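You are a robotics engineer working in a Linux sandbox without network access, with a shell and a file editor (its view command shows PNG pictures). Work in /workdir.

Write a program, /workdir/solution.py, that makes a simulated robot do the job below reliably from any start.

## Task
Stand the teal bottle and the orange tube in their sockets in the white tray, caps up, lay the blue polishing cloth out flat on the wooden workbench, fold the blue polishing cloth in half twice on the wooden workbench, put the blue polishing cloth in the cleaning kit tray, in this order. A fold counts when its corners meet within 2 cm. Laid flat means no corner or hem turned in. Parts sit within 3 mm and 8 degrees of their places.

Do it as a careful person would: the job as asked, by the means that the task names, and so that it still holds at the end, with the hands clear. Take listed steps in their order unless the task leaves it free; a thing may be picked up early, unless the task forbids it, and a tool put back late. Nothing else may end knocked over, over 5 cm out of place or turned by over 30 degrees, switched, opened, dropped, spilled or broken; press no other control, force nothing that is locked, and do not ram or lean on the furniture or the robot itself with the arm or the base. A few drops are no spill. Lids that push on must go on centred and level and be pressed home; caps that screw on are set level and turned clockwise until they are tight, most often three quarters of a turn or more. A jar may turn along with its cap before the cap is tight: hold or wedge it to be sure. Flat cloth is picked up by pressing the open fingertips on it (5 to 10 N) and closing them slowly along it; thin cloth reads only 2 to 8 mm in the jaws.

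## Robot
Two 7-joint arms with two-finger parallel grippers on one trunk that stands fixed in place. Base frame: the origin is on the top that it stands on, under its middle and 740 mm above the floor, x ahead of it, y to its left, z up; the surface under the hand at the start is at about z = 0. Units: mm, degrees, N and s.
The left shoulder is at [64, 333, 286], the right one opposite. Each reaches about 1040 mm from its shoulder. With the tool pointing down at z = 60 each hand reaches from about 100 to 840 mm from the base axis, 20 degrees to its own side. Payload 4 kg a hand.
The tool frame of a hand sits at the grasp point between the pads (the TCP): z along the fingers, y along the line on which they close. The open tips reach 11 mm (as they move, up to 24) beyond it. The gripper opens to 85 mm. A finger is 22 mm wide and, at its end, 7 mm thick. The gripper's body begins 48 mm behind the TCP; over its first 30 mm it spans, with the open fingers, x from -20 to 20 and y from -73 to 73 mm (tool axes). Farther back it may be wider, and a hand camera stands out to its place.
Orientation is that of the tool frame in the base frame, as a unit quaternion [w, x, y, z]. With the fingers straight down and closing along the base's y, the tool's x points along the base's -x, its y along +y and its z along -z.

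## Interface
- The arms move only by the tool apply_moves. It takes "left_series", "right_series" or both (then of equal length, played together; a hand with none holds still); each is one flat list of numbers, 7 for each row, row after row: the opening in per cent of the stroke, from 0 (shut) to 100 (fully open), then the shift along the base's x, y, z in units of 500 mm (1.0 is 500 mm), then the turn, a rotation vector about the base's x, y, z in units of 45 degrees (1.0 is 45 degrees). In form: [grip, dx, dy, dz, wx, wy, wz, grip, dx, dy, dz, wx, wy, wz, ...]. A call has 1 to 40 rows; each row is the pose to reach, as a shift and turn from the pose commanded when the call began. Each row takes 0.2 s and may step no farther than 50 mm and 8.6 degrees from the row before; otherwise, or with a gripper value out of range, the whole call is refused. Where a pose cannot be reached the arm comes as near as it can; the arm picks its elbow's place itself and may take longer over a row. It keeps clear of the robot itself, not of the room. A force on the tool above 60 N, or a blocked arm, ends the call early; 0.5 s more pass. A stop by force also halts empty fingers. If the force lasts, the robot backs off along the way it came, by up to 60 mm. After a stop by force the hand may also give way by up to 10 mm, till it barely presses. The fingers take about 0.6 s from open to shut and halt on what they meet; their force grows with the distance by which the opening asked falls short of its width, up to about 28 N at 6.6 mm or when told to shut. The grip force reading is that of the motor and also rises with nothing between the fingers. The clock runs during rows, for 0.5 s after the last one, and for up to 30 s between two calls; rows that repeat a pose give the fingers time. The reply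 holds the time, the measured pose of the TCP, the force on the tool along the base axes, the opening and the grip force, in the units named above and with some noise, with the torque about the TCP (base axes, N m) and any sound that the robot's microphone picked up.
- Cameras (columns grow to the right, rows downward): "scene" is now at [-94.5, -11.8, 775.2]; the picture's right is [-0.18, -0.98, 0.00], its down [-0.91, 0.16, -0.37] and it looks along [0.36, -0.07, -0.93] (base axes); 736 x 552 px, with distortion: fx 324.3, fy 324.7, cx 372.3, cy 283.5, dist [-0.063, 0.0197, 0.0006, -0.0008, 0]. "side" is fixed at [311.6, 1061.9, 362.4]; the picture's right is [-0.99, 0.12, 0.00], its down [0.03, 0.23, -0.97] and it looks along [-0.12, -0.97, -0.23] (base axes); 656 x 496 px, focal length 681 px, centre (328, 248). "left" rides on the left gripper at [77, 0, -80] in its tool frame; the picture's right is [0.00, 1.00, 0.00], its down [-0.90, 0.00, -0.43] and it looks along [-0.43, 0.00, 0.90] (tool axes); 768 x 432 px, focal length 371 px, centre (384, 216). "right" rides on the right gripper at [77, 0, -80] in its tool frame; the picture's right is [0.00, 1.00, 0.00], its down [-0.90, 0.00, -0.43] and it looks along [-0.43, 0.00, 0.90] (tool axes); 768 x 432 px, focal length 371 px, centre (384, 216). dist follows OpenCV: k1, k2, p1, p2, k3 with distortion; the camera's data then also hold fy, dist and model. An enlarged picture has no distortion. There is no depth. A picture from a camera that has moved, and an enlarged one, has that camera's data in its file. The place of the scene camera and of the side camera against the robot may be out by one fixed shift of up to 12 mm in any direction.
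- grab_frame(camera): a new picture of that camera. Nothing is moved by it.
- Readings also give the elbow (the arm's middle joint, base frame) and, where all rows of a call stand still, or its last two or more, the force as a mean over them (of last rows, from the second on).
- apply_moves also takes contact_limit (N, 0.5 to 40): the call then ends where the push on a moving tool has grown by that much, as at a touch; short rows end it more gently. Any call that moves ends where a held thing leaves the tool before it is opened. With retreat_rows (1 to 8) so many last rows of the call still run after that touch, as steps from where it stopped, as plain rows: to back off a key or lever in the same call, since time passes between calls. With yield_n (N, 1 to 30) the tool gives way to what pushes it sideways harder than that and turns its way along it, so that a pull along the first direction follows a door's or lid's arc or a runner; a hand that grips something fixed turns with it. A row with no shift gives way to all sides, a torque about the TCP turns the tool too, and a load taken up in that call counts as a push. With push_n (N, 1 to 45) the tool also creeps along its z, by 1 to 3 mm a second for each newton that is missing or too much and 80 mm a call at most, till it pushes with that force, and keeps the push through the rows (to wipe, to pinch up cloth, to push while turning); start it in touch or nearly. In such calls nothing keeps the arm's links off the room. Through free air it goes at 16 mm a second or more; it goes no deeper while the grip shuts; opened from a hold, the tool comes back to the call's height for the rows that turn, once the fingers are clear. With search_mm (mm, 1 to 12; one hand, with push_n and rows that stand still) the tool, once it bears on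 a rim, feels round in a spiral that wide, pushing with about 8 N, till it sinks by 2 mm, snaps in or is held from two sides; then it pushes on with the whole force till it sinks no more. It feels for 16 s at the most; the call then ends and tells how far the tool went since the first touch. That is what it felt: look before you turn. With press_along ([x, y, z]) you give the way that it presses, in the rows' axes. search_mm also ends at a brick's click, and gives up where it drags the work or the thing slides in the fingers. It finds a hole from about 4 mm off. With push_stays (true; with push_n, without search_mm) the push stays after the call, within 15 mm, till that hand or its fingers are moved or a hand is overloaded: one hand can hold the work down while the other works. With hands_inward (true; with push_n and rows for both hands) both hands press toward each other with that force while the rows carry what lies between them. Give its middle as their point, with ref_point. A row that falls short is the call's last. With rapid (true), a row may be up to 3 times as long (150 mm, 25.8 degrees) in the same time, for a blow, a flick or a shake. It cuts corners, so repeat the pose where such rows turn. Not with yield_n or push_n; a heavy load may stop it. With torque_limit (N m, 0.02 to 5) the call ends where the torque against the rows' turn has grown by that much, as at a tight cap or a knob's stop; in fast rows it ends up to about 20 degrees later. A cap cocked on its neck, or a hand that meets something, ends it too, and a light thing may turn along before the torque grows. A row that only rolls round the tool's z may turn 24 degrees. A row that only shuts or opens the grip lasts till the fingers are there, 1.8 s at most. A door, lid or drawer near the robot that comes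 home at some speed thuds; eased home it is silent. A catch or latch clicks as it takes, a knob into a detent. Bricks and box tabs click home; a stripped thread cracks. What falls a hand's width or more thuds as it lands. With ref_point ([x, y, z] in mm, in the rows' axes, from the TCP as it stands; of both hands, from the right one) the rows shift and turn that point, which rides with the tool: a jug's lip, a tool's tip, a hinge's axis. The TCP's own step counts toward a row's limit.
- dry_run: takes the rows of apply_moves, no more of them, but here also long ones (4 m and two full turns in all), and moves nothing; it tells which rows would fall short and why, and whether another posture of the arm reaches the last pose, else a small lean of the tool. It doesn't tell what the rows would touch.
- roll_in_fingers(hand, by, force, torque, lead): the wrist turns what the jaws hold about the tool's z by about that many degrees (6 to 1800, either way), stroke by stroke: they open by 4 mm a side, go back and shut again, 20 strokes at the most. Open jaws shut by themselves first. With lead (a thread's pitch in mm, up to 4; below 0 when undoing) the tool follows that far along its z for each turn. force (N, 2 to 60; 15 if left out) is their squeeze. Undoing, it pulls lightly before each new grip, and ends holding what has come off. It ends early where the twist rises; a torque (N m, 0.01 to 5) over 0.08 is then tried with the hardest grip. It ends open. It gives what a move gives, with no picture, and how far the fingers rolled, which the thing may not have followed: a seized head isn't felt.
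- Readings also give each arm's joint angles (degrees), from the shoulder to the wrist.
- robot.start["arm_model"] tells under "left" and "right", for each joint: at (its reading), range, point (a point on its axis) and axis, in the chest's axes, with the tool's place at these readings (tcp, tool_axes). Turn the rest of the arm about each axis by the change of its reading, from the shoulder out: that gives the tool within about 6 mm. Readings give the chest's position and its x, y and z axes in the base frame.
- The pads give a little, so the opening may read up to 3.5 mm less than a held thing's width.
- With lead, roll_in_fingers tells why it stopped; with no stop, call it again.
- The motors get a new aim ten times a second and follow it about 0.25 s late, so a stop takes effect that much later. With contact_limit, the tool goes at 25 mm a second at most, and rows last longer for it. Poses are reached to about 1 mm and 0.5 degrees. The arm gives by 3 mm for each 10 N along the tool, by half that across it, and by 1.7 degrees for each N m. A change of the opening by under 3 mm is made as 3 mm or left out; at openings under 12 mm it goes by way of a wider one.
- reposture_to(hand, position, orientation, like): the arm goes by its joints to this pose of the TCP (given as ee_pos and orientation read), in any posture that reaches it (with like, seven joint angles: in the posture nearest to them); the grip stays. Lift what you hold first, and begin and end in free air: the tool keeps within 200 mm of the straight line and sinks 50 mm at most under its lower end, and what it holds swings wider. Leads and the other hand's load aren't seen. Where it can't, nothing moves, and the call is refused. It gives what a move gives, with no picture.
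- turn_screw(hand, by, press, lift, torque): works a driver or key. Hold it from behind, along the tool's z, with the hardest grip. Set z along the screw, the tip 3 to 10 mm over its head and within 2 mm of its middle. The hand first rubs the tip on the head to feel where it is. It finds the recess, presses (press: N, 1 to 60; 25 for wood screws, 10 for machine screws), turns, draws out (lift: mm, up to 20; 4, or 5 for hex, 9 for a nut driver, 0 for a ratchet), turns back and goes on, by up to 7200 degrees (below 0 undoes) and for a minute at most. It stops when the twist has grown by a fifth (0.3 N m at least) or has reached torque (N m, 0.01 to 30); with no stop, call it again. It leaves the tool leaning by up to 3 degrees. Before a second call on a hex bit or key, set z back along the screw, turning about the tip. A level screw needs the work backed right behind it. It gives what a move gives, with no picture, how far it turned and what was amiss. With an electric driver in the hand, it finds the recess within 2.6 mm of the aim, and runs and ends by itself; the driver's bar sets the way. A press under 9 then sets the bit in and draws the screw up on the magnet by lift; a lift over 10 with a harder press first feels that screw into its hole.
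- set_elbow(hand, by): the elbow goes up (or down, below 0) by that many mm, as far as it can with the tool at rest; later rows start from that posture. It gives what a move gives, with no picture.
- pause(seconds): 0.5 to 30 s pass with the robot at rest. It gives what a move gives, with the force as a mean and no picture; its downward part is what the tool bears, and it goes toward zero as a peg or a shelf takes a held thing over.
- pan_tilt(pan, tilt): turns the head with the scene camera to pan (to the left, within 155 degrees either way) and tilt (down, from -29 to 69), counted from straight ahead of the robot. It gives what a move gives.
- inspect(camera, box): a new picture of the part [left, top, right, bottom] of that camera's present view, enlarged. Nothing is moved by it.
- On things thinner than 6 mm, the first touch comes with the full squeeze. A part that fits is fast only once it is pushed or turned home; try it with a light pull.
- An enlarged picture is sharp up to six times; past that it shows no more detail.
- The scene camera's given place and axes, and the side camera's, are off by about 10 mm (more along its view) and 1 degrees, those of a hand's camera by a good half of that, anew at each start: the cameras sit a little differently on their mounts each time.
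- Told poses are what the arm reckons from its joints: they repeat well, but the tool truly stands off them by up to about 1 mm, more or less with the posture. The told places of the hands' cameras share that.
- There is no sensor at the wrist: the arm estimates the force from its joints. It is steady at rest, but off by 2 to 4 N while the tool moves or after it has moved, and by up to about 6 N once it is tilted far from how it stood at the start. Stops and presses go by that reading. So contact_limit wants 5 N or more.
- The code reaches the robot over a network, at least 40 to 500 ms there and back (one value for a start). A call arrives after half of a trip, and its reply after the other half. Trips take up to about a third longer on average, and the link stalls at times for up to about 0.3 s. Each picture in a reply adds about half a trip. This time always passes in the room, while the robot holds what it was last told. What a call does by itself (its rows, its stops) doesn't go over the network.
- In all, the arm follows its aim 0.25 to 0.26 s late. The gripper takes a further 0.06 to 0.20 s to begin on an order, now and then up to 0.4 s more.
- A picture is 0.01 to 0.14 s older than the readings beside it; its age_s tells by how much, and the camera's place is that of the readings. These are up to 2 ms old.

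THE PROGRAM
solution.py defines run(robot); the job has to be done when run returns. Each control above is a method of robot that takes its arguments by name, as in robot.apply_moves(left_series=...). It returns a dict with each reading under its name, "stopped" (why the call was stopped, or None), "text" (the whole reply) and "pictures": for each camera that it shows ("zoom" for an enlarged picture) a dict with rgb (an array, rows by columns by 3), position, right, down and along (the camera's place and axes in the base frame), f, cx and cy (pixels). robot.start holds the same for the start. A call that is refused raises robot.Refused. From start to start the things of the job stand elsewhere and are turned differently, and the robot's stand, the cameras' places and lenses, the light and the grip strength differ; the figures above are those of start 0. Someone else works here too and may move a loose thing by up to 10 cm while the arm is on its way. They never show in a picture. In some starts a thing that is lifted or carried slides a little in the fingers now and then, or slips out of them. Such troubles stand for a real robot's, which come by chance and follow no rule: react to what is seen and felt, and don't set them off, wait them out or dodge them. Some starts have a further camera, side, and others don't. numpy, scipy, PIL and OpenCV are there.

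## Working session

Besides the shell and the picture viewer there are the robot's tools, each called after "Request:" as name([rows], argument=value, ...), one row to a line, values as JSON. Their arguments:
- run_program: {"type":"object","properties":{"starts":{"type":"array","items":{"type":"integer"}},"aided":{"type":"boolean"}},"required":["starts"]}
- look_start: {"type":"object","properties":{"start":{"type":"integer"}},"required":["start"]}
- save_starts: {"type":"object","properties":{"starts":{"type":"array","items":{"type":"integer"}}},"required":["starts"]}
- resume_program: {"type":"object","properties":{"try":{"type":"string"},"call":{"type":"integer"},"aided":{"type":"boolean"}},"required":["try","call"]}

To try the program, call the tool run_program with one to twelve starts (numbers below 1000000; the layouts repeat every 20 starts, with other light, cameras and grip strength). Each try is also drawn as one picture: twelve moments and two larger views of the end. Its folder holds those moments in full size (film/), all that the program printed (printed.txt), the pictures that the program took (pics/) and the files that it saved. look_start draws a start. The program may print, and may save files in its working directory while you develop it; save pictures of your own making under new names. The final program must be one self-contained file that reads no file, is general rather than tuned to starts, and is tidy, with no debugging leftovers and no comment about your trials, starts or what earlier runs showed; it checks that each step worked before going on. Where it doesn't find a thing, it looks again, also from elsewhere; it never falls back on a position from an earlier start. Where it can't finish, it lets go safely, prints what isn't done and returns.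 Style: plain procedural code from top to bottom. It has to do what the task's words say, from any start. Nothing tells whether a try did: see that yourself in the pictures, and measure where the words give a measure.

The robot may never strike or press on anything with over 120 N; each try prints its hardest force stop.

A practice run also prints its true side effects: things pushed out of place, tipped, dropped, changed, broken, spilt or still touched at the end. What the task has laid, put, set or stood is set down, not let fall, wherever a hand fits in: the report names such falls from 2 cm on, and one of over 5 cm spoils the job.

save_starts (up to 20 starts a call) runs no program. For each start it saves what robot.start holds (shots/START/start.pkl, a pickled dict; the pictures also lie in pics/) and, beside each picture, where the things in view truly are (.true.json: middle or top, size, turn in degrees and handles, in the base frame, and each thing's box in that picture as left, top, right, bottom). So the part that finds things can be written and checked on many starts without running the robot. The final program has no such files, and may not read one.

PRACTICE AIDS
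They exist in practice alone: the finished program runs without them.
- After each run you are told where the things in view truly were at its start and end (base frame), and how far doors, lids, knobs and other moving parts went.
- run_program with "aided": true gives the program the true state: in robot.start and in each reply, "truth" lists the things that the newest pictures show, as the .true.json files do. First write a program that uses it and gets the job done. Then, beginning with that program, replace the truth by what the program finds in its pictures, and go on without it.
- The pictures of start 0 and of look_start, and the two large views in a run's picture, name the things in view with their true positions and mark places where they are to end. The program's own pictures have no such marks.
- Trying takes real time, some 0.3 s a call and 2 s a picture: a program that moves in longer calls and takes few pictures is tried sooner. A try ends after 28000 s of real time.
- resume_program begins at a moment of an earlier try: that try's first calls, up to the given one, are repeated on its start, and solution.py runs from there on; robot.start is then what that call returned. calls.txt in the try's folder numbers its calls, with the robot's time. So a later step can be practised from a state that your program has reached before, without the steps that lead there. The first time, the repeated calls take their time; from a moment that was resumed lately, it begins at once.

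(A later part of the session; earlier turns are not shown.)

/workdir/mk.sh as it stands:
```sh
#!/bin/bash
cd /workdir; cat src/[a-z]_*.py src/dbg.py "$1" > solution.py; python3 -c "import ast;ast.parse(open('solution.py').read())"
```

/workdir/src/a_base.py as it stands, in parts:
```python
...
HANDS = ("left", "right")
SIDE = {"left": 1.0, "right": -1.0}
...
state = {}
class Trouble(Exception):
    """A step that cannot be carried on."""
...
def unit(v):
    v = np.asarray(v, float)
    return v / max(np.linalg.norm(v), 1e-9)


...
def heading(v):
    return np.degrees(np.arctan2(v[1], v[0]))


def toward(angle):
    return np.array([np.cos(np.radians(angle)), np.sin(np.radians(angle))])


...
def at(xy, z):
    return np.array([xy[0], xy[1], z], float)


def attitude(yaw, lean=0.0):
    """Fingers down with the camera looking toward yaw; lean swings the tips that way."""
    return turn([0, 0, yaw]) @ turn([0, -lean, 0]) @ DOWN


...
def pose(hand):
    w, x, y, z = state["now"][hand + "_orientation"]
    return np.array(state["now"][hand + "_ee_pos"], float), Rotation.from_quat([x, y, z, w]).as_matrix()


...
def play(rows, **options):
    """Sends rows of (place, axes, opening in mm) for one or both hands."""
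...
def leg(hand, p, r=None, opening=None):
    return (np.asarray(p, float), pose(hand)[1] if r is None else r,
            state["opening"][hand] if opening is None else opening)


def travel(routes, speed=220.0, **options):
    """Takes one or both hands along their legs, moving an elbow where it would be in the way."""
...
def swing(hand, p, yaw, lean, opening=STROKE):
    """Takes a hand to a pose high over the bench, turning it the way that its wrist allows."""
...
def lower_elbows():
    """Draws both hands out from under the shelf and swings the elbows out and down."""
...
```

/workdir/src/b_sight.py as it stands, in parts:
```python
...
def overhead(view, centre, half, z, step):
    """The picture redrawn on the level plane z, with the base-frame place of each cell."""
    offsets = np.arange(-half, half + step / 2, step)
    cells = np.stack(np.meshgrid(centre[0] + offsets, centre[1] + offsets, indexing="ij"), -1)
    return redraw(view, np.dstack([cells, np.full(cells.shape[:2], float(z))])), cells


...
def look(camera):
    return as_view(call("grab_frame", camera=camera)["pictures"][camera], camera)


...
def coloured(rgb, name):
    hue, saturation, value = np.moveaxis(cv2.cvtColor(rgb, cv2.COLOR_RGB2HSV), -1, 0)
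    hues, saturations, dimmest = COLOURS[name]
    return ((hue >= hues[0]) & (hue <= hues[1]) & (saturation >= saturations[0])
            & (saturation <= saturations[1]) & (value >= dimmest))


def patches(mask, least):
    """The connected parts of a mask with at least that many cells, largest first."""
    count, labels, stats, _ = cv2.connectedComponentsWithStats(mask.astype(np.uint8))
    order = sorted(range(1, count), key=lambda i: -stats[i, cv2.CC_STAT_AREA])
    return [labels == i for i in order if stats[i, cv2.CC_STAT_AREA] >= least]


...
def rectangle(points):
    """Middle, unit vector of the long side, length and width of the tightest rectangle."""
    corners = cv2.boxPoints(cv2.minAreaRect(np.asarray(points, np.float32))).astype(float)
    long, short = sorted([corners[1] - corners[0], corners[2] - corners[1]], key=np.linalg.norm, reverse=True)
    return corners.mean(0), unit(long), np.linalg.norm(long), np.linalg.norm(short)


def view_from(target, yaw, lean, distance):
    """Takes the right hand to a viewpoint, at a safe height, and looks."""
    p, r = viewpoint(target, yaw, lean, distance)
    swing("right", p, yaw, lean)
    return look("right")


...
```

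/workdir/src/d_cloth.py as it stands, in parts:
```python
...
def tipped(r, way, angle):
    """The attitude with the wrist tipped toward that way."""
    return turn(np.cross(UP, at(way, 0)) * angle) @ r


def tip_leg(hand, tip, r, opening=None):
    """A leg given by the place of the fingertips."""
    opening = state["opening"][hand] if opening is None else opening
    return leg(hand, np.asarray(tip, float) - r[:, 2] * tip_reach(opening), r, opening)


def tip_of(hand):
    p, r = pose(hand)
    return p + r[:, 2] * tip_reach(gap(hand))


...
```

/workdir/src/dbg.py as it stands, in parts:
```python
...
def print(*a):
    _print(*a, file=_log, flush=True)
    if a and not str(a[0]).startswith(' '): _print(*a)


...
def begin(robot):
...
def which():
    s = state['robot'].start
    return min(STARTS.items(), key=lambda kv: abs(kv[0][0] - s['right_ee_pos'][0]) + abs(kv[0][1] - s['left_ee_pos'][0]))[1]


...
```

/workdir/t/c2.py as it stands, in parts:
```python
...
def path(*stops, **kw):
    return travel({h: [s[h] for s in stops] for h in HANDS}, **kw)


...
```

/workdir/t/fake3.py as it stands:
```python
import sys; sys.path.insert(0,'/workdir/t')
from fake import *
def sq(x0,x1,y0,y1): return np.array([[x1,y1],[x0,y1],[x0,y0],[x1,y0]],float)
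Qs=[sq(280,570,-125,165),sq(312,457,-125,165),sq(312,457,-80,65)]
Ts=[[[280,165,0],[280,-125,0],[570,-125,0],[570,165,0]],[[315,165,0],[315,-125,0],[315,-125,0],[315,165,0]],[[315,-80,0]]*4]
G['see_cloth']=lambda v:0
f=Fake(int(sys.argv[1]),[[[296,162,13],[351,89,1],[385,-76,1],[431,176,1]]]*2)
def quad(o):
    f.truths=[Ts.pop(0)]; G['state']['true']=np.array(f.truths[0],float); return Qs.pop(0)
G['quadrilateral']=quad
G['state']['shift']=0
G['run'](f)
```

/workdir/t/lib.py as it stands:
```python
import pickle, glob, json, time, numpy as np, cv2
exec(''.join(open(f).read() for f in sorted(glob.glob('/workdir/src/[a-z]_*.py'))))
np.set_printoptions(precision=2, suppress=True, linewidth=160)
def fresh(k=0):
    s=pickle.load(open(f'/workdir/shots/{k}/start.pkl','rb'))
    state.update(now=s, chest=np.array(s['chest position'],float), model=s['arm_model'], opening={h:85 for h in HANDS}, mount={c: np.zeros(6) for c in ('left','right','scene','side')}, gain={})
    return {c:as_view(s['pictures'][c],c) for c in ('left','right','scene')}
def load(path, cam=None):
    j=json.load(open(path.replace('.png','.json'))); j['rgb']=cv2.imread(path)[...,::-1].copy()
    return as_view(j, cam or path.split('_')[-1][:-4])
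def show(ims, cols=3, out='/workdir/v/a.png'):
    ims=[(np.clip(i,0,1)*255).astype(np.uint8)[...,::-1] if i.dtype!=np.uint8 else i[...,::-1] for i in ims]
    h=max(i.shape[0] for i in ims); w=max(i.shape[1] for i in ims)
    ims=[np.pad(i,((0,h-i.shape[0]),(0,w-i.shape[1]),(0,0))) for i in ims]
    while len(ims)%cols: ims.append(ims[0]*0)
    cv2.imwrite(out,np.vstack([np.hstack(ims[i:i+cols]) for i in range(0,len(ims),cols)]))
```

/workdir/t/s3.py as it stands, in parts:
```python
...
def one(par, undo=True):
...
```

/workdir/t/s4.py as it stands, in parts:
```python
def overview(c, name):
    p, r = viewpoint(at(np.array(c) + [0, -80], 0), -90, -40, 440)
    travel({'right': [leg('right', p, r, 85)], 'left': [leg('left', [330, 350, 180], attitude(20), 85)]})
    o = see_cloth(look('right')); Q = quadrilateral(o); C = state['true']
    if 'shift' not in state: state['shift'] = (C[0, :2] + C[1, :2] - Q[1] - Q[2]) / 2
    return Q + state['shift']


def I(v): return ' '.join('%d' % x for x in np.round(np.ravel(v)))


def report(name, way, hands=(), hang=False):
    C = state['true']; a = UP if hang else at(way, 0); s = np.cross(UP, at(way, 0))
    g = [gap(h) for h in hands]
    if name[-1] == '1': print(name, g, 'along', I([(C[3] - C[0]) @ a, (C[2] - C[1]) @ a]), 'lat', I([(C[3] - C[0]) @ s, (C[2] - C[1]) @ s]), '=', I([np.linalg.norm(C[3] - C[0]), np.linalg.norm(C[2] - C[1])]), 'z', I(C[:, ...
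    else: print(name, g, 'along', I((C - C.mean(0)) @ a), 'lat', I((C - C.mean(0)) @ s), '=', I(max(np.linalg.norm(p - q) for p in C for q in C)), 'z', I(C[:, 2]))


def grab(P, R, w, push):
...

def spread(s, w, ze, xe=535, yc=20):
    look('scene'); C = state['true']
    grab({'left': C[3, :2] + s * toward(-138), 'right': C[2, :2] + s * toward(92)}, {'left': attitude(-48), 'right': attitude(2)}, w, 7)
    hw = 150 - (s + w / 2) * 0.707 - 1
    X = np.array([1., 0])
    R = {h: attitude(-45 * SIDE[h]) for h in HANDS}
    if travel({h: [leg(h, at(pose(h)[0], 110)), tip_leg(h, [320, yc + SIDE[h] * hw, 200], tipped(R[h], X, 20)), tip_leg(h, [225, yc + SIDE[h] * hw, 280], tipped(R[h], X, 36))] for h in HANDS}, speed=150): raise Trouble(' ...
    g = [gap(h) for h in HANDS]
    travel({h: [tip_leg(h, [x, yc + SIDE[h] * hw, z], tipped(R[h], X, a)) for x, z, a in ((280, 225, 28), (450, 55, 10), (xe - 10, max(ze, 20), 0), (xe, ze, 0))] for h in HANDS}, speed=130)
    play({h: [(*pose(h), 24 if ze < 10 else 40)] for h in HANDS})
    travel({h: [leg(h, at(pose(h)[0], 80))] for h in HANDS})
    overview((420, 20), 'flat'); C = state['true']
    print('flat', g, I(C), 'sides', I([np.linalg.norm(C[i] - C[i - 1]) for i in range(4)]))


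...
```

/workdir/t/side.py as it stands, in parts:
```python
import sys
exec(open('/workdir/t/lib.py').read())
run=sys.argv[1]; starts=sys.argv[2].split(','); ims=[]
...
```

```bash
cd /workdir && python3 - <<'EOF'
s=open('t/s4.py').read()
head=s[:s.index('def spread(')]
body='''def flat(name):
    overview((430, 20), 'flat'); C = state['true']
    side = heading(C[3] - C[0] + C[2] - C[1])
    print(name, I(C), 'sides', I([np.linalg.norm(C[i] - C[i - 1]) for i in range(4)]), 'shear %.1f' % (heading(C[0] - C[1]) - 90 - side))


def spread(s, w, ze, xe=545, yc=20):
    look('scene'); C = state['true']
    grab({'left': C[3, :2] + s * toward(-138), 'right': C[2, :2] + s * toward(92)}, {'left': attitude(-48), 'right': attitude(2)}, w, 8)
    hw = 150 - (s + w / 2) * 0.707 - 1
    X = np.array([1., 0])
    R = {h: attitude(-45 * SIDE[h]) for h in HANDS}
    if travel({h: [leg(h, at(pose(h)[0], 110)), tip_leg(h, [320, yc + SIDE[h] * hw, 200], tipped(R[h], X, 20)), tip_leg(h, [200, yc + SIDE[h] * hw, 282], tipped(R[h], X, 38))] for h in HANDS}, speed=150): raise Trouble('slip')
    travel({h: [tip_leg(h, [x, yc + SIDE[h] * hw, z], tipped(R[h], X, a)) for x, z, a in ((295, 238, 26), (470, 62, 8), (xe - 20, ze + 2, 0), (xe, ze, 0))] for h in HANDS}, speed=130)
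    play({h: [(*pose(h), 40)] for h in HANDS})
    travel({h: [leg(h, at(pose(h)[0], 80))] for h in HANDS})
    flat('flat')


def unshear(pull, push):
    C = state['true'][:, :2]; d = unit(C[3] - C[1]); al = heading(d)
    P = {'left': C[3] - 22 * d, 'right': C[1] + 22 * d}; R = {'left': attitude(al), 'right': attitude(al - 90)}
    travel({h: [tip_leg(h, at(P[h], 60), R[h], 0), tip_leg(h, at(P[h], 7), R[h], 0)] for h in P})
    play({h: [(pose(h)[0] + SIDE[h] * at(d, 0) * pull * s, pose(h)[1], 0) for s in (0, 0, 0, 0, .25, .5, .75, 1, 1)] for h in P}, push_n=push)
    look('scene'); print('pulled', I(state['true']))
    travel({h: [leg(h, at(pose(h)[0], 90))] for h in HANDS})
    flat('unsheared')


def lay(ends, R, way, path, name, zipper={}):
    total = path[-1][0]
    def L(h, i):
        s, z, a = path[i]
        return tip_leg(h, at(ends[h] + (s - total) * way, z + zipper.get(h, 0) * (1, 1, .4, 0, 0)[i]), tipped(R[h], way, a))
    lift = {h: [tip_leg(h, at(tip_of(h), path[0][1] + 5), R[h]), L(h, 0)] for h in ends}
    if travel(lift, speed=140): raise Trouble('slip')
    if name[0] != ' ': look('scene'); report('hang' + name, way, ends, True)
    travel({h: [L(h, i) for i in range(1, len(path))] for h in ends}, speed=110)


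def let_go(R, way, opening):
    play({h: [(*pose(h), opening)] for h in R})
    travel({h: [leg(h, pose(h)[0] - 30 * pose(h)[1][:, 2] + at(8 * way, 0)), leg(h, at(pose(h)[0] + at(25 * way, 0), 110), R[h])] for h in R})


OLD = ((0, 145, 0), (35, 112, 6), (135, 35, 16), (165, 18, 18), (185, 8, 20))
NEW = ((0, 135, 25), (120, 98, 25), (170, 60, 22), (205, 22, 20), (220, 8, 20))


def dragged(C0, way):
    look('scene'); print('drag', I((state['true'] - C0)[:, :2] @ way))


def fold1(w, push, beta):
    C0 = state['true']; C = C0[:, :2]
    side = heading(C[3] - C[0] + C[2] - C[1]); al = heading(C[0] - C[1]) - 90
    al += beta * (side - al); u = toward(al + 90); way = toward(al)
    M = (C[0] + C[1]) / 2 + 141.5 * toward(side)
    R = {'left': attitude(al + 90), 'right': attitude(al - 90)}
    P = {h: M + SIDE[h] * 130 * u for h in HANDS}
    grab(P, R, w, push)
    lay({h: P[h] + way * (460 - M[0]) for h in HANDS}, R, way, ((0, 138, 18), (110, 106, 18), (165, 62, 15), (200, 25, 15), (215, 7, 15)), ' 1')
    let_go(R, way, 22)
    Q = overview((390, 20), 'fold1'); report('fold1', way)
    return Q


def fold2(Q, w, push, dirn, order, inset=16):
    C0 = state['true']; C = C0[:, :2]
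    u = unit(C[0] + C[3] - C[1] - C[2]); al = heading(u) - 90; n = toward(al); way = dirn * u
    R = {'right': attitude(al, 6), 'left': attitude(al + 180, 6)}
    P = {'left': (Q[0] + Q[3]) / 2 - inset * n, 'right': C.mean(0) + (inset + 3) * n}
    travel({'left': [leg('left', [450, 250, 150], attitude(150))], 'right': [leg('right', [330, -100, 170], attitude(-20))]})
    grab(P, R, w, push); dragged(C0, way)
    for j, v in enumerate(order):
        lay({h: P[h] + way * 75 for h in P}, R, way, OLD if v == 'o' else NEW, ' ' * (j > 0) + '2', {'left': -6, 'right': 18} if v == 'z' else {})
        if j < len(order) - 1: look('scene'); report(' lay'[1:] + v, way)
    let_go(R, way, 28)
    travel({'left': [leg('left', [450, 300, 150], attitude(110))]})
    Q = overview((390, 20 * dirn), 'fold2'); report('fold' + v + '2', way)
    return Q


def to_tray(Q, dirn, inset, w, push, centre):
    C0 = state['true']
    a, b = (Q[0], Q[1]) if dirn > 0 else (Q[3], Q[2])
    al = heading(a - b); u = dirn * toward(al + 90)
    if dirn < 0: swing('right', at((a + b) / 2, 150), -170, 0, w); al -= 180
    grab({'right': (a + b) / 2 - inset * u}, {'right': attitude(al)}, w, push); dragged(C0, u)
    way = np.array([1., 0]); R = attitude(-90)
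    def L(x, z, a): return tip_leg('right', at(centre + x * way, z), tipped(R, way, a))
    if travel({'right': [tip_leg('right', at(tip_of('right'), 170), pose('right')[1]), L(-160, 170, 22), L(-160, 120, 25)]}, speed=140): raise Trouble('slip')
    look('scene'); report('hang3', way, ['right'], True)
    travel({'right': [L(-70, 108, 22), L(-5, 58, 15), L(88 - inset, 16, 8)]}, speed=110)
    let_go({'right': R}, way * .3, w * .6)
    view_from(at(centre, 0), -60, -20, 330)
    report('tray', way); print('t', state['now']['time'])


ORDER = [0, 1, 2, 4, 5, 6, 7, 8, 9, 10, 11, 12]


def run(robot):
    begin(robot)
    i = ORDER.index(which())
    dirn = -1 if i % 3 == 2 else 1
    v = (i % 4 == 1, (.5, 1)[i // 6], ((60, 70)[i % 2], 10, dirn, ('noz', 'zon')[i // 2 % 2]), (dirn,) + ((42, 66, 10), (48, 78, 10))[i // 3 % 2])
    print('V', v)
    lower_elbows()
    try:
        spread(7, 54, 24)
        if v[0]: unshear((10, 16, 22)[i // 4], 5)
        Q = fold1(44, 9, v[1])
        Q = fold2(Q, *v[2])
        to_tray(Q, *v[3], np.array([340., -353]))
    except Trouble as e:
        print('TROUBLE', e)
'''
open('t/s5.py','w').write(head+body)
f=open('t/fake3.py').read().replace("def quad(o):","if int(sys.argv[1]) in (1,6,10): Qs.insert(0,Qs[0]); Ts.insert(0,Ts[0])\ndef quad(o):")
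open('t/fake3.py','w').write(f)
EOF
./mk.sh t/s5.py && cd /tmp && for k in 0 1 2; do python3 /workdir/t/fake3.py $k | tail -2;  grep -E "SHORT|elbow" log.txt | head -20; done
```

```text
tray [] along 0 0 0 0 lat 0 0 0 0 = 0 z 0 0 0 0
t 123.20000000000002
  elbow left -50 11 11
  elbow right -100 11 11
  elbow left -50 12 12
  elbow left -50 17 17
tray [] along 0 0 0 0 lat 0 0 0 0 = 0 z 0 0 0 0
t 134.60000000000002
  elbow right -100 10 10
  elbow left -50 11 11
  elbow left -50 12 12
  elbow right -50 12 12
  elbow left -50 17 17
tray [] along 0 0 0 0 lat 0 0 0 0 = 0 z 0 0 0 0
t 132.20000000000005
  elbow left -50 11 11
  elbow right -100 11 11
  elbow left -50 12 12
  elbow left -50 17 17
  elbow right -50 13 13
  elbow right -150 12 12
  elbow right 50 12 12
  elbow right 50 5 5
```

Request:
run_program(starts=[0,1,2,4,5,6,7,8,9,10,11,12], aided=true)

```text
start 0: the program ran to its end; ended at 155 s after 58 calls; force stops 0; side effects: none; picture: runs/019_start0/film.png
truly, at the start (base frame, mm): teal mist bottle middle [478.0, -210.0, 16.0], turned -84.0 degrees; orange swab tube middle [330.0, -205.0, 9.0], turned 0.0 degrees; blue polishing cloth middle [364.0, 90.0, 16.0], its own corners [[296.0, 162.0, 13.0], [351.0, 89.0, 1.0], [385.0, -76.0, 1.0], [431.0, 176.0, 1.0]], 36% lying open; wooden workbench top [339.0, -135.0, 0.0], turned 90.0 degrees; cleaning kit tray top [340.0, -353.0, 4.0], turned 90.0 degrees; cleaning kit tray middle [340.0, -385.0, 15.0], turned -90.0 degrees
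truly, at the end (base frame, mm): teal mist bottle middle [478.0, -210.0, 16.0], turned -84.0 degrees; orange swab tube middle [330.0, -205.0, 9.0], turned 0.0 degrees; blue polishing cloth middle [361.0, -359.0, 12.0], its own corners [[296.0, -284.0, 5.0], [296.0, -313.0, 13.0], [282.0, -296.0, 12.0], [281.0, -321.0, 5.0]], 25% lying open; wooden workbench top [339.0, -135.0, 0.0], turned 90.0 degrees; cleaning kit tray top [340.0, -353.0, 4.0], turned 90.0 degrees; cleaning kit tray middle [340.0, -385.0, 15.0], turned -90.0 degrees; purple t-shirt middle [469.0, -717.0, 44.0], its own corners (two of the hem, then the upper outer ends) [[562.0, -709.0, 4.0], [458.0, -736.0, 2.0], [549.0, -589.0, 12.0], [537.0, -777.0, 1.0]], the middle of its top edge [358.0, -686.0, 4.0], 12% lying open
V (False, 0.5, (60, 10, 1, 'noz'), (1, 42, 66, 10))
flat 291 178 1 286 -111 7 567 -124 1 570 156 1 sides 280 289 281 280 shear 2.6
fold1 [] along 10 -29 lat 4 4 = 11 29 z 12 8 8 9
drag -28 26 24 -25
hang2 [2.7, 2.7] along 2 26 -16 -14 lat 17 -19 16 -14 = 96 z 22 46 4 6
layn [] along 21 8 -12 -16 lat 13 3 9 -25 = 52 z 1 11 8 1
layo [] along 35 0 -16 -19 lat 8 4 12 -23 = 63 z 1 19 4 1
foldz2 [] along 22 11 -16 -16 lat 15 0 4 -19 = 51 z 1 10 8 1
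drag 24 27 28 26
hang3 [4.1] along 1 13 -6 -8 lat 20 -9 8 -19 = 40 z 15 27 8 6
tray [] along 7 7 -7 -8 lat 20 -10 8 -18 = 40 z 5 13 12 5
t 154.6

start 1: the program ran to its end; ended at 156 s after 66 calls; force stops 0; side effects: none; picture: runs/019_start1/film.png
truly, at the start (base frame, mm): teal mist bottle middle [441.0, -202.0, 16.0], turned -94.0 degrees; orange swab tube middle [330.0, -205.0, 9.0], turned 0.0 degrees; blue polishing cloth middle [364.0, 90.0, 16.0], its own corners [[296.0, 162.0, 13.0], [351.0, 89.0, 1.0], [385.0, -77.0, 1.0], [431.0, 175.0, 1.0]], 36% lying open; wooden workbench top [339.0, -135.0, 0.0], turned 90.0 degrees; cleaning kit tray top [340.0, -354.0, 4.0], turned 90.0 degrees; cleaning kit tray middle [340.0, -385.0, 15.0], turned -90.0 degrees
truly, at the end (base frame, mm): teal mist bottle middle [441.0, -202.0, 16.0], turned -94.0 degrees; orange swab tube middle [330.0, -205.0, 9.0], turned 0.0 degrees; blue polishing cloth middle [300.0, -364.0, 25.0], its own corners [[358.0, -260.0, 5.0], [298.0, -349.0, 44.0], [185.0, -384.0, 3.0], [196.0, -371.0, 9.0]], 28% lying open; wooden workbench top [339.0, -135.0, 0.0], turned 90.0 degrees; cleaning kit tray top [340.0, -354.0, 4.0], turned 90.0 degrees; cleaning kit tray middle [340.0, -385.0, 15.0], turned -90.0 degrees; purple t-shirt middle [468.0, -718.0, 44.0], its own corners (two of the hem, then the upper outer ends) [[562.0, -710.0, 4.0], [458.0, -737.0, 2.0], [549.0, -589.0, 12.0], [537.0, -777.0, 1.0]], the middle of its top edge [358.0, -686.0, 4.0], 12% lying open
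V (True, 0.5, (70, 10, 1, 'noz'), (1, 42, 66, 10))
flat 296 183 1 286 -104 7 566 -121 1 574 157 2 sides 279 287 281 278 shear 2.4
pulled 298 185 1 282 -108 2 566 -122 1 591 162 1
unsheared 298 185 1 284 -106 5 566 -122 1 588 161 1 sides 291 291 282 284 shear 1.2
fold1 [] along 9 -27 lat 7 9 = 11 28 z 11 6 7 8
drag -33 31 32 -34
hang2 [2.7, 1.9] along 6 8 -10 -3 lat 23 -4 -14 -5 = 73 z 17 19 1 8
layn [] along 19 2 -22 2 lat 28 0 -20 -7 = 63 z 1 10 3 1
layo [] along 42 4 -25 -22 lat 32 18 -30 -20 = 93 z 1 13 14 1
foldz2 [] along 46 18 -27 -38 lat 54 30 -49 -35 = 126 z 1 3 7 1
drag 27 35 8 10
hang3 [2.7] along 35 18 -26 -26 lat 25 -36 12 0 = 90 z 62 45 1 1
tray [] along 99 39 -74 -63 lat 81 -8 -43 -30 = 213 z 5 44 3 9
t 155.9

start 2: the program ran to its end; ended at 147 s after 58 calls; force stops 0; side effects: none; picture: runs/019_start2/film.png
truly, at the start (base frame, mm): teal mist bottle middle [444.0, -187.0, 16.0], turned -95.0 degrees; orange swab tube middle [330.0, -205.0, 9.0], turned 0.0 degrees; blue polishing cloth middle [364.0, 90.0, 16.0], its own corners [[296.0, 162.0, 13.0], [351.0, 89.0, 1.0], [385.0, -76.0, 1.0], [431.0, 176.0, 1.0]], 36% lying open; wooden workbench top [339.0, -135.0, 0.0], turned 90.0 degrees; cleaning kit tray top [340.0, -353.0, 4.0], turned 90.0 degrees; cleaning kit tray middle [340.0, -385.0, 15.0], turned -90.0 degrees
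truly, at the end (base frame, mm): teal mist bottle middle [444.0, -187.0, 16.0], turned -95.0 degrees; orange swab tube middle [330.0, -205.0, 9.0], turned 0.0 degrees; blue polishing cloth middle [359.0, -355.0, 13.0], its own corners [[325.0, -420.0, 16.0], [243.0, -391.0, 5.0], [337.0, -452.0, 6.0], [314.0, -407.0, 14.0]], 27% lying open; wooden workbench top [339.0, -135.0, 0.0], turned 90.0 degrees; cleaning kit tray top [340.0, -353.0, 4.0], turned 90.0 degrees; cleaning kit tray middle [340.0, -385.0, 15.0], turned -90.0 degrees; purple t-shirt middle [469.0, -717.0, 44.0], its own corners (two of the hem, then the upper outer ends) [[562.0, -709.0, 4.0], [458.0, -736.0, 2.0], [549.0, -589.0, 12.0], [537.0, -777.0, 1.0]], the middle of its top edge [358.0, -686.0, 4.0], 12% lying open
V (False, 0.5, (60, 10, -1, 'zon'), (-1, 42, 66, 10))
flat 288 181 5 282 -108 7 565 -123 1 567 159 1 sides 280 289 283 282 shear 2.6
fold1 [] along 10 -28 lat 3 4 = 12 28 z 14 7 6 9
drag 31 -28 -25 23
hang2 [2.9, 2.4] along 10 10 -10 -10 lat -4 12 -8 1 = 87 z 43 42 23 22
layz [] along -12 51 -14 -25 lat -10 29 -26 8 = 86 z 13 3 1 10
layo [] along -14 55 -15 -27 lat -12 33 -28 7 = 93 z 9 2 1 8
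foldn2 [] along -10 50 -15 -25 lat -14 38 -30 6 = 94 z 7 1 1 7
drag 39 15 36 37
hang3 [2.9] along 26 -45 22 -3 lat -10 42 -36 2 = 124 z 77 6 73 48
tray [] along 20 -62 32 9 lat -2 26 -34 10 = 112 z 16 5 6 14
t 146.9

start 4: the program ran to its end; ended at 163 s after 59 calls; force stops 0; side effects: none; picture: runs/019_start4/film.png
truly, at the start (base frame, mm): teal mist bottle middle [468.0, -188.0, 16.0], turned -97.0 degrees; orange swab tube middle [330.0, -205.0, 9.0], turned 0.0 degrees; blue polishing cloth middle [364.0, 90.0, 16.0], its own corners [[296.0, 162.0, 13.0], [351.0, 89.0, 1.0], [385.0, -76.0, 1.0], [431.0, 176.0, 1.0]], 36% lying open; wooden workbench top [339.0, -135.0, 0.0], turned 90.0 degrees; cleaning kit tray top [340.0, -353.0, 4.0], turned 90.0 degrees; cleaning kit tray middle [340.0, -385.0, 15.0], turned -90.0 degrees
truly, at the end (base frame, mm): teal mist bottle middle [468.0, -188.0, 16.0], turned -97.0 degrees; orange swab tube middle [330.0, -205.0, 9.0], turned 0.0 degrees; blue polishing cloth middle [365.0, -353.0, 12.0], its own corners [[325.0, -270.0, 5.0], [306.0, -301.0, 13.0], [307.0, -269.0, 12.0], [307.0, -277.0, 5.0]], 23% lying open; wooden workbench top [339.0, -135.0, 0.0], turned 90.0 degrees; cleaning kit tray top [340.0, -353.0, 4.0], turned 90.0 degrees; cleaning kit tray middle [340.0, -385.0, 15.0], turned -90.0 degrees; purple t-shirt middle [469.0, -717.0, 44.0], its own corners (two of the hem, then the upper outer ends) [[562.0, -709.0, 4.0], [458.0, -736.0, 2.0], [549.0, -589.0, 12.0], [537.0, -777.0, 1.0]], the middle of its top edge [358.0, -686.0, 4.0], 12% lying open
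V (False, 0.5, (70, 10, 1, 'zon'), (1, 48, 78, 10))
flat 292 178 1 285 -110 7 566 -124 1 572 156 1 sides 281 288 281 280 shear 2.3
fold1 [] along 9 -28 lat 4 4 = 10 28 z 12 7 8 9
drag -37 33 33 -30
hang2 [8.6, 3.2] along 8 0 1 -10 lat 9 -21 14 -2 = 62 z 49 41 42 31
layz [] along 11 -1 -1 -9 lat 2 -9 19 -13 = 34 z 1 9 7 1
layo [] along 30 -12 -7 -11 lat -2 -6 21 -13 = 44 z 1 11 8 1
foldn2 [] along 11 -4 1 -8 lat -1 -7 20 -12 = 33 z 1 7 8 1
drag 29 33 33 29
hang3 [4.0] along 8 3 -2 -9 lat 8 -20 13 -2 = 41 z 48 43 38 31
tray [] along 14 -5 -4 -4 lat 9 -22 10 2 = 37 z 5 13 12 5
t 162.7

start 5: the program ran to its end; ended at 150 s after 57 calls; force stops 0; side effects: none; picture: runs/019_start5/film.png
truly, at the start (base frame, mm): teal mist bottle middle [422.0, -195.0, 16.0], turned -93.0 degrees; orange swab tube middle [330.0, -205.0, 9.0], turned 0.0 degrees; blue polishing cloth middle [364.0, 90.0, 16.0], its own corners [[296.0, 162.0, 13.0], [351.0, 89.0, 1.0], [385.0, -76.0, 1.0], [431.0, 176.0, 1.0]], 36% lying open; wooden workbench top [339.0, -135.0, 0.0], turned 90.0 degrees; cleaning kit tray top [340.0, -353.0, 4.0], turned 90.0 degrees; cleaning kit tray middle [340.0, -385.0, 15.0], turned -90.0 degrees
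truly, at the end (base frame, mm): teal mist bottle middle [422.0, -195.0, 16.0], turned -93.0 degrees; orange swab tube middle [330.0, -205.0, 9.0], turned 0.0 degrees; blue polishing cloth middle [360.0, -351.0, 14.0], its own corners [[309.0, -313.0, 5.0], [300.0, -297.0, 12.0], [293.0, -273.0, 9.0], [291.0, -287.0, 8.0]], 23% lying open; wooden workbench top [339.0, -135.0, 0.0], turned 90.0 degrees; cleaning kit tray top [340.0, -353.0, 4.0], turned 90.0 degrees; cleaning kit tray middle [340.0, -385.0, 15.0], turned -90.0 degrees; purple t-shirt middle [469.0, -717.0, 44.0], its own corners (two of the hem, then the upper outer ends) [[562.0, -709.0, 4.0], [458.0, -736.0, 2.0], [549.0, -589.0, 12.0], [537.0, -777.0, 1.0]], the middle of its top edge [358.0, -686.0, 4.0], 12% lying open
V (False, 0.5, (60, 10, 1, 'noz'), (1, 48, 78, 10))
flat 289 175 1 286 -112 7 570 -123 1 575 154 1 sides 287 287 284 277 shear 2.6
fold1 [] along 3 -27 lat 1 4 = 4 27 z 19 7 6 16
drag -28 30 32 -24
hang2 [3.6, 2.8] along -4 4 15 -14 lat -4 -6 29 -20 = 61 z 13 21 32 3
layn [] along 7 -2 11 -16 lat -3 -4 25 -18 = 51 z 1 11 5 7
layo [] along 23 -8 1 -16 lat -7 -1 26 -18 = 47 z 1 15 7 1
foldz2 [] along 5 0 7 -13 lat -6 -2 25 -16 = 46 z 1 10 5 7
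drag 22 28 22 23
hang3 [3.6] along -5 13 -3 -5 lat -15 -6 17 4 = 40 z 26 44 28 26
tray [] along 11 2 -5 -7 lat -20 -4 20 6 = 43 z 5 12 9 8
t 150.1

start 6: the program ran to its end; ended at 148 s after 65 calls; force stops 0; side effects: none; picture: runs/019_start6/film.png
truly, at the start (base frame, mm): teal mist bottle middle [459.0, -197.0, 16.0], turned -87.0 degrees; orange swab tube middle [330.0, -205.0, 9.0], turned 0.0 degrees; blue polishing cloth middle [364.0, 90.0, 16.0], its own corners [[296.0, 162.0, 13.0], [351.0, 89.0, 1.0], [385.0, -76.0, 1.0], [431.0, 176.0, 1.0]], 36% lying open; wooden workbench top [339.0, -135.0, 0.0], turned 90.0 degrees; cleaning kit tray top [340.0, -353.0, 4.0], turned 90.0 degrees; cleaning kit tray middle [340.0, -385.0, 15.0], turned -90.0 degrees
truly, at the end (base frame, mm): teal mist bottle middle [459.0, -197.0, 16.0], turned -87.0 degrees; orange swab tube middle [330.0, -205.0, 9.0], turned 0.0 degrees; blue polishing cloth middle [374.0, -345.0, 19.0], its own corners [[305.0, -381.0, 13.0], [352.0, -388.0, 5.0], [310.0, -399.0, 5.0], [308.0, -401.0, 6.0]], 18% lying open; wooden workbench top [339.0, -135.0, 0.0], turned 90.0 degrees; cleaning kit tray top [340.0, -353.0, 4.0], turned 90.0 degrees; cleaning kit tray middle [340.0, -385.0, 15.0], turned -90.0 degrees; purple t-shirt middle [469.0, -717.0, 44.0], its own corners (two of the hem, then the upper outer ends) [[562.0, -709.0, 4.0], [458.0, -736.0, 2.0], [549.0, -589.0, 12.0], [537.0, -777.0, 1.0]], the middle of its top edge [358.0, -686.0, 4.0], 12% lying open
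V (True, 0.5, (70, 10, -1, 'noz'), (-1, 48, 78, 10))
flat 292 187 1 281 -102 6 557 -123 12 568 157 2 sides 278 289 277 280 shear 3.1
pulled 297 184 1 270 -112 3 560 -122 11 591 167 1
unsheared 299 185 1 277 -105 5 561 -120 10 588 168 1 sides 289 291 284 289 shear -1.1
fold1 [] along 7 8 lat -37 -10 = 38 14 z 9 9 3 1
drag 36 -36 -36 27
hang2 [2.3, 2.6] along -8 12 -2 -2 lat 5 -3 -7 4 = 58 z 6 27 12 13
layn [] along -21 34 -4 -9 lat -1 9 -8 -1 = 58 z 20 1 1 2
layo [] along -21 38 -4 -14 lat 4 22 -11 -15 = 65 z 5 1 1 1
foldz2 [] along -21 39 -3 -15 lat 5 23 -13 -14 = 65 z 4 1 1 1
drag 37 20 27 38
hang3 [4.3] along 2 20 -10 -11 lat 12 4 -10 -6 = 55 z 69 87 57 56
tray [] along -14 33 -9 -11 lat 11 4 -7 -9 = 48 z 13 5 5 6
t 147.8

start 7: the program ran to its end; ended at 141 s after 58 calls; force stops 0; side effects: none; picture: runs/019_start7/film.png
truly, at the start (base frame, mm): teal mist bottle middle [467.0, -184.0, 16.0], turned -71.0 degrees; orange swab tube middle [330.0, -205.0, 9.0], turned 0.0 degrees; blue polishing cloth middle [364.0, 90.0, 16.0], its own corners [[296.0, 162.0, 13.0], [351.0, 89.0, 1.0], [385.0, -76.0, 1.0], [431.0, 176.0, 1.0]], 36% lying open; wooden workbench top [339.0, -135.0, 0.0], turned 90.0 degrees; cleaning kit tray top [340.0, -353.0, 4.0], turned 90.0 degrees; cleaning kit tray middle [340.0, -385.0, 15.0], turned -90.0 degrees
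truly, at the end (base frame, mm): teal mist bottle middle [403.0, -207.0, 16.0], turned -71.0 degrees; orange swab tube middle [330.0, -205.0, 9.0], turned 0.0 degrees; blue polishing cloth middle [355.0, -354.0, 12.0], its own corners [[307.0, -296.0, 5.0], [293.0, -295.0, 12.0], [280.0, -286.0, 13.0], [276.0, -292.0, 8.0]], 25% lying open; wooden workbench top [339.0, -135.0, 0.0], turned 90.0 degrees; cleaning kit tray top [340.0, -353.0, 4.0], turned 90.0 degrees; cleaning kit tray middle [340.0, -385.0, 15.0], turned -90.0 degrees; purple t-shirt middle [469.0, -717.0, 44.0], its own corners (two of the hem, then the upper outer ends) [[562.0, -709.0, 4.0], [458.0, -736.0, 2.0], [549.0, -589.0, 12.0], [537.0, -777.0, 1.0]], the middle of its top edge [358.0, -686.0, 4.0], 12% lying open
V (False, 1, (60, 10, 1, 'zon'), (1, 42, 66, 10))
flat 290 177 1 286 -111 7 568 -123 1 573 155 1 sides 284 288 282 278 shear 2.6
fold1 [] along 13 -28 lat 4 4 = 14 29 z 20 8 8 15
drag -23 23 25 -19
hang2 [2.7, 2.7] along 10 8 -9 -10 lat 8 -13 11 -5 = 44 z 41 39 22 21
layz [] along 26 4 -13 -17 lat 16 -10 4 -10 = 51 z 1 9 9 4
layo [] along 21 3 -10 -15 lat 7 -5 5 -7 = 39 z 1 10 9 5
foldn2 [] along 20 5 -13 -13 lat 2 1 3 -6 = 35 z 1 8 9 5
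drag 27 29 28 27
hang3 [6.1] along 16 8 -8 -16 lat 6 -11 5 -1 = 44 z 40 33 16 9
tray [] along 18 4 -9 -13 lat -4 -3 6 0 = 31 z 5 12 13 8
t 140.5

start 8: the program ran to its end; ended at 141 s after 59 calls; force stops 0; side effects: none; picture: runs/019_start8/film.png
truly, at the start (base frame, mm): teal mist bottle middle [463.0, -199.0, 16.0], turned -87.0 degrees; orange swab tube middle [330.0, -205.0, 9.0], turned 0.0 degrees; blue polishing cloth middle [364.0, 90.0, 16.0], its own corners [[296.0, 162.0, 13.0], [351.0, 89.0, 1.0], [385.0, -76.0, 1.0], [431.0, 176.0, 1.0]], 36% lying open; wooden workbench top [339.0, -135.0, 0.0], turned 90.0 degrees; cleaning kit tray top [340.0, -353.0, 4.0], turned 90.0 degrees; cleaning kit tray middle [340.0, -385.0, 15.0], turned -90.0 degrees
truly, at the end (base frame, mm): teal mist bottle middle [463.0, -199.0, 16.0], turned -87.0 degrees; orange swab tube middle [330.0, -205.0, 9.0], turned 0.0 degrees; blue polishing cloth middle [365.0, -355.0, 12.0], its own corners [[289.0, -284.0, 5.0], [297.0, -314.0, 14.0], [291.0, -295.0, 16.0], [292.0, -291.0, 6.0]], 24% lying open; wooden workbench top [339.0, -135.0, 0.0], turned 90.0 degrees; cleaning kit tray top [340.0, -353.0, 4.0], turned 90.0 degrees; cleaning kit tray middle [340.0, -385.0, 15.0], turned -90.0 degrees; purple t-shirt middle [469.0, -717.0, 44.0], its own corners (two of the hem, then the upper outer ends) [[562.0, -709.0, 4.0], [458.0, -736.0, 2.0], [549.0, -589.0, 12.0], [537.0, -777.0, 1.0]], the middle of its top edge [358.0, -686.0, 4.0], 12% lying open
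V (False, 1, (70, 10, 1, 'zon'), (1, 42, 66, 10))
flat 296 184 4 284 -103 7 568 -126 1 572 157 2 sides 277 287 285 283 shear 2.7
fold1 [] along 10 -28 lat 5 7 = 12 28 z 16 9 9 10
drag -31 34 32 -34
hang2 [2.8, 2.8] along 4 1 0 -5 lat 14 -21 6 1 = 62 z 45 42 41 36
layz [] along 7 -1 -5 -1 lat 14 -20 3 4 = 36 z 1 10 11 1
layo [] along 8 -3 -2 -3 lat 11 -18 6 1 = 32 z 1 12 10 1
foldn2 [] along 8 -2 -3 -2 lat 10 -18 6 1 = 32 z 1 11 10 1
drag 22 25 24 22
hang3 [3.5] along -12 17 -1 -3 lat 8 -15 5 3 = 56 z 5 34 16 14
tray [] along -3 5 -1 0 lat 12 -18 1 5 = 32 z 5 14 16 6
t 141.1

start 9: the program ran to its end; ended at 142 s after 59 calls; force stops 0; side effects: none; picture: runs/019_start9/film.png
truly, at the start (base frame, mm): teal mist bottle middle [476.0, -201.0, 16.0], turned -79.0 degrees; orange swab tube middle [330.0, -205.0, 9.0], turned 0.0 degrees; blue polishing cloth middle [364.0, 90.0, 16.0], its own corners [[296.0, 162.0, 13.0], [351.0, 89.0, 1.0], [385.0, -76.0, 1.0], [431.0, 176.0, 1.0]], 36% lying open; wooden workbench top [339.0, -135.0, 0.0], turned 90.0 degrees; cleaning kit tray top [340.0, -353.0, 4.0], turned 90.0 degrees; cleaning kit tray middle [340.0, -385.0, 15.0], turned -90.0 degrees
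truly, at the end (base frame, mm): teal mist bottle middle [476.0, -201.0, 16.0], turned -79.0 degrees; orange swab tube middle [330.0, -205.0, 9.0], turned 0.0 degrees; blue polishing cloth middle [372.0, -348.0, 14.0], its own corners [[348.0, -432.0, 12.0], [332.0, -394.0, 5.0], [347.0, -441.0, 5.0], [306.0, -407.0, 5.0]], 22% lying open; wooden workbench top [339.0, -135.0, 0.0], turned 90.0 degrees; cleaning kit tray top [340.0, -353.0, 4.0], turned 90.0 degrees; cleaning kit tray middle [340.0, -385.0, 15.0], turned -90.0 degrees; purple t-shirt middle [469.0, -717.0, 44.0], its own corners (two of the hem, then the upper outer ends) [[562.0, -709.0, 4.0], [458.0, -736.0, 2.0], [549.0, -589.0, 12.0], [537.0, -777.0, 1.0]], the middle of its top edge [358.0, -686.0, 4.0], 12% lying open
V (False, 1, (60, 10, -1, 'noz'), (-1, 42, 66, 10))
flat 293 178 1 286 -110 7 566 -124 1 572 156 1 sides 280 288 280 280 shear 2.3
fold1 [] along 3 -29 lat 1 4 = 4 30 z 11 8 8 9
drag 28 -28 -27 13
hang2 [2.6, 2.6] along 4 1 -2 -3 lat -12 6 -21 26 = 68 z 16 13 10 9
layn [] along 6 9 5 -21 lat -11 7 -17 21 = 47 z 4 1 1 10
layo [] along 4 9 7 -20 lat -11 10 -16 17 = 43 z 4 1 1 1
foldz2 [] along 2 19 4 -25 lat -14 17 -20 17 = 47 z 5 1 1 1
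drag 39 26 42 38
hang3 [3.8] along 20 -6 10 -26 lat -18 26 -24 14 = 57 z 81 55 71 35
tray [] along 15 -1 14 -27 lat -14 24 -22 12 = 53 z 12 5 5 5
t 142.3

start 10: the program ran to its end; ended at 159 s after 65 calls; force stops 0; side effects: none; picture: runs/019_start10/film.png
truly, at the start (base frame, mm): teal mist bottle middle [461.0, -196.0, 16.0], turned -100.0 degrees; orange swab tube middle [330.0, -205.0, 9.0], turned 0.0 degrees; blue polishing cloth middle [364.0, 90.0, 16.0], its own corners [[296.0, 162.0, 13.0], [351.0, 89.0, 1.0], [385.0, -76.0, 1.0], [431.0, 176.0, 1.0]], 36% lying open; wooden workbench top [339.0, -135.0, 0.0], turned 90.0 degrees; cleaning kit tray top [340.0, -353.0, 4.0], turned 90.0 degrees; cleaning kit tray middle [340.0, -385.0, 15.0], turned -90.0 degrees
truly, at the end (base frame, mm): teal mist bottle middle [461.0, -196.0, 16.0], turned -100.0 degrees; orange swab tube middle [330.0, -205.0, 9.0], turned 0.0 degrees; blue polishing cloth middle [363.0, -346.0, 11.0], its own corners [[289.0, -281.0, 5.0], [307.0, -294.0, 12.0], [305.0, -265.0, 12.0], [301.0, -275.0, 5.0]], 24% lying open; wooden workbench top [339.0, -135.0, 0.0], turned 90.0 degrees; cleaning kit tray top [340.0, -353.0, 4.0], turned 90.0 degrees; cleaning kit tray middle [340.0, -385.0, 15.0], turned -90.0 degrees; purple t-shirt middle [469.0, -717.0, 44.0], its own corners (two of the hem, then the upper outer ends) [[562.0, -709.0, 4.0], [458.0, -736.0, 2.0], [549.0, -589.0, 12.0], [537.0, -777.0, 1.0]], the middle of its top edge [358.0, -686.0, 4.0], 12% lying open
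V (True, 1, (70, 10, 1, 'noz'), (1, 48, 78, 10))
flat 295 181 1 286 -106 7 565 -123 1 574 156 2 sides 280 287 280 279 shear 2.5
pulled 308 193 1 299 -95 6 578 -116 1 599 169 1
unsheared 308 193 1 299 -95 6 578 -116 1 596 169 1 sides 289 288 280 286 shear 2.7
fold1 [] along 6 -28 lat 3 4 = 7 29 z 10 8 8 7
drag -39 33 34 -34
hang2 [3.2, 3.2] along 8 0 -2 -6 lat 6 -14 15 -7 = 48 z 29 20 19 14
layn [] along 14 -5 -2 -6 lat 4 -11 14 -7 = 26 z 1 11 7 1
layo [] along 11 -5 -1 -5 lat 2 -11 14 -6 = 26 z 1 9 7 1
foldz2 [] along 27 -12 -7 -8 lat 4 -14 15 -5 = 45 z 1 15 13 1
drag 2 28 22 19
hang3 [4.4] along -16 14 6 -2 lat -4 -14 16 2 = 38 z 13 43 35 27
tray [] along -12 6 4 0 lat -2 -15 14 4 = 29 z 5 12 12 5
t 158.8

start 11: the program ran to its end; ended at 151 s after 58 calls; force stops 0; side effects: none; picture: runs/019_start11/film.png
truly, at the start (base frame, mm): teal mist bottle middle [469.0, -191.0, 16.0], turned -111.0 degrees; orange swab tube middle [330.0, -205.0, 9.0], turned 0.0 degrees; blue polishing cloth middle [364.0, 90.0, 16.0], its own corners [[296.0, 162.0, 13.0], [351.0, 89.0, 1.0], [385.0, -76.0, 1.0], [431.0, 176.0, 1.0]], 36% lying open; wooden workbench top [339.0, -135.0, 0.0], turned 90.0 degrees; cleaning kit tray top [340.0, -353.0, 4.0], turned 90.0 degrees; cleaning kit tray middle [340.0, -385.0, 15.0], turned -90.0 degrees
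truly, at the end (base frame, mm): teal mist bottle middle [469.0, -191.0, 16.0], turned -111.0 degrees; orange swab tube middle [330.0, -205.0, 9.0], turned 0.0 degrees; blue polishing cloth middle [365.0, -349.0, 13.0], its own corners [[303.0, -282.0, 5.0], [313.0, -289.0, 13.0], [301.0, -268.0, 11.0], [294.0, -302.0, 5.0]], 23% lying open; wooden workbench top [339.0, -135.0, 0.0], turned 90.0 degrees; cleaning kit tray top [340.0, -353.0, 4.0], turned 90.0 degrees; cleaning kit tray middle [340.0, -385.0, 15.0], turned -90.0 degrees; purple t-shirt middle [469.0, -717.0, 44.0], its own corners (two of the hem, then the upper outer ends) [[562.0, -709.0, 4.0], [458.0, -736.0, 2.0], [549.0, -589.0, 12.0], [537.0, -777.0, 1.0]], the middle of its top edge [358.0, -686.0, 4.0], 12% lying open
V (False, 1, (60, 10, 1, 'zon'), (1, 48, 78, 10))
flat 291 177 1 286 -112 7 566 -124 1 571 156 1 sides 281 289 280 280 shear 2.4
fold1 [] along 10 -28 lat 5 5 = 11 29 z 11 8 8 8
drag -33 33 29 -22
hang2 [2.8, 3.2] along 8 0 4 -14 lat 8 -18 20 -9 = 64 z 47 39 43 25
layz [] along 15 0 0 -14 lat 8 -9 17 -16 = 37 z 1 10 7 1
layo [] along 32 -8 -7 -17 lat -2 -1 23 -19 = 52 z 1 7 6 1
foldn2 [] along 13 0 0 -13 lat 3 -5 20 -18 = 41 z 1 9 6 1
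drag 26 28 27 26
hang3 [3.6] along -4 16 -3 -8 lat 6 -4 16 -18 = 36 z 21 41 22 17
tray [] along 0 10 -2 -9 lat 3 -4 17 -17 = 35 z 5 13 11 5
t 150.9

start 12: the program ran to its end; ended at 161 s after 59 calls; force stops 0; side effects: none; picture: runs/019_start12/film.png
truly, at the start (base frame, mm): teal mist bottle middle [436.0, -203.0, 16.0], turned -101.0 degrees; orange swab tube middle [330.0, -205.0, 9.0], turned 0.0 degrees; blue polishing cloth middle [364.0, 90.0, 16.0], its own corners [[296.0, 162.0, 13.0], [351.0, 89.0, 1.0], [385.0, -76.0, 1.0], [431.0, 176.0, 1.0]], 36% lying open; wooden workbench top [339.0, -135.0, 0.0], turned 90.0 degrees; cleaning kit tray top [340.0, -353.0, 4.0], turned 90.0 degrees
truly, at the end (base frame, mm): teal mist bottle middle [436.0, -203.0, 16.0], turned -101.0 degrees; orange swab tube middle [330.0, -205.0, 9.0], turned 0.0 degrees; blue polishing cloth middle [359.0, -349.0, 15.0], its own corners [[324.0, -422.0, 14.0], [310.0, -386.0, 5.0], [320.0, -441.0, 5.0], [309.0, -415.0, 15.0]], 21% lying open; wooden workbench top [339.0, -135.0, 0.0], turned 90.0 degrees; cleaning kit tray top [340.0, -353.0, 4.0], turned 90.0 degrees; cleaning kit tray middle [340.0, -385.0, 15.0], turned -90.0 degrees; purple t-shirt middle [469.0, -717.0, 44.0], its own corners (two of the hem, then the upper outer ends) [[562.0, -709.0, 4.0], [458.0, -736.0, 2.0], [549.0, -589.0, 12.0], [537.0, -777.0, 1.0]], the middle of its top edge [358.0, -686.0, 4.0], 12% lying open
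V (False, 1, (70, 10, -1, 'zon'), (-1, 48, 78, 10))
flat 290 178 2 284 -111 7 564 -122 1 570 156 1 sides 281 289 280 278 shear 2.2
fold1 [] along 10 -28 lat 5 4 = 11 29 z 12 7 7 8
drag 37 -33 -32 34
hang2 [6.8, 3.3] along 13 -5 -3 -5 lat -17 20 0 -3 = 65 z 53 35 37 35
layz [] along 3 12 -6 -9 lat -9 24 -16 1 = 44 z 10 1 1 8
layo [] along 3 11 -4 -10 lat -10 26 -18 2 = 47 z 11 1 1 9
foldn2 [] along 2 11 -3 -10 lat -9 25 -18 2 = 46 z 9 1 1 8
drag 28 17 27 29
hang3 [4.4] along 15 -7 -6 -3 lat -12 33 -19 -2 = 54 z 66 44 45 48
tray [] along 8 -6 4 -7 lat -6 30 -25 1 = 56 z 14 5 5 15
t 159.9
```

```bash
cd /workdir
cat > t/one.py <<'EOF'
# one.py half px file... : overhead crops of given pictures
import sys
exec(open('/workdir/t/lib.py').read())
half=int(sys.argv[1]); px=int(sys.argv[2]); ims=[]
for f in sys.argv[3:]:
    fresh(0); state['gain']={}; load(f[:-13]+'000_right.png'); v=load(f)
    rgb,c=overhead(v,(400,-100),500,1,2); P=patches(coloured(rgb,'blue'),500); m=rectangle(c[P[0]])[0]
    im=overhead(v,m,half,1,2*half/px)[0][::-1,::-1].copy(); cv2.putText(im,f[-24:-10].replace('/pics/',' '),(4,16),0,.55,(1,1,0),2); ims.append(im)
show(ims,max(1,1900//px))
EOF
ls runs/019_start6/pics/*right.png runs/019_start1/pics/*right.png; python3 t/one.py 170 620 $(ls runs/019_start6/pics/*right.png | sed -n 2,4p) $(ls runs/019_start1/pics/*right.png | sed -n 2,4p)
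```

```text
runs/019_start1/pics/000_right.png
runs/019_start1/pics/020_right.png
runs/019_start1/pics/030_right.png
runs/019_start1/pics/045_right.png
runs/019_start1/pics/071_right.png
runs/019_start1/pics/084_right.png
runs/019_start6/pics/000_right.png
runs/019_start6/pics/020_right.png
runs/019_start6/pics/028_right.png
runs/019_start6/pics/041_right.png
runs/019_start6/pics/066_right.png
runs/019_start6/pics/081_right.png
```

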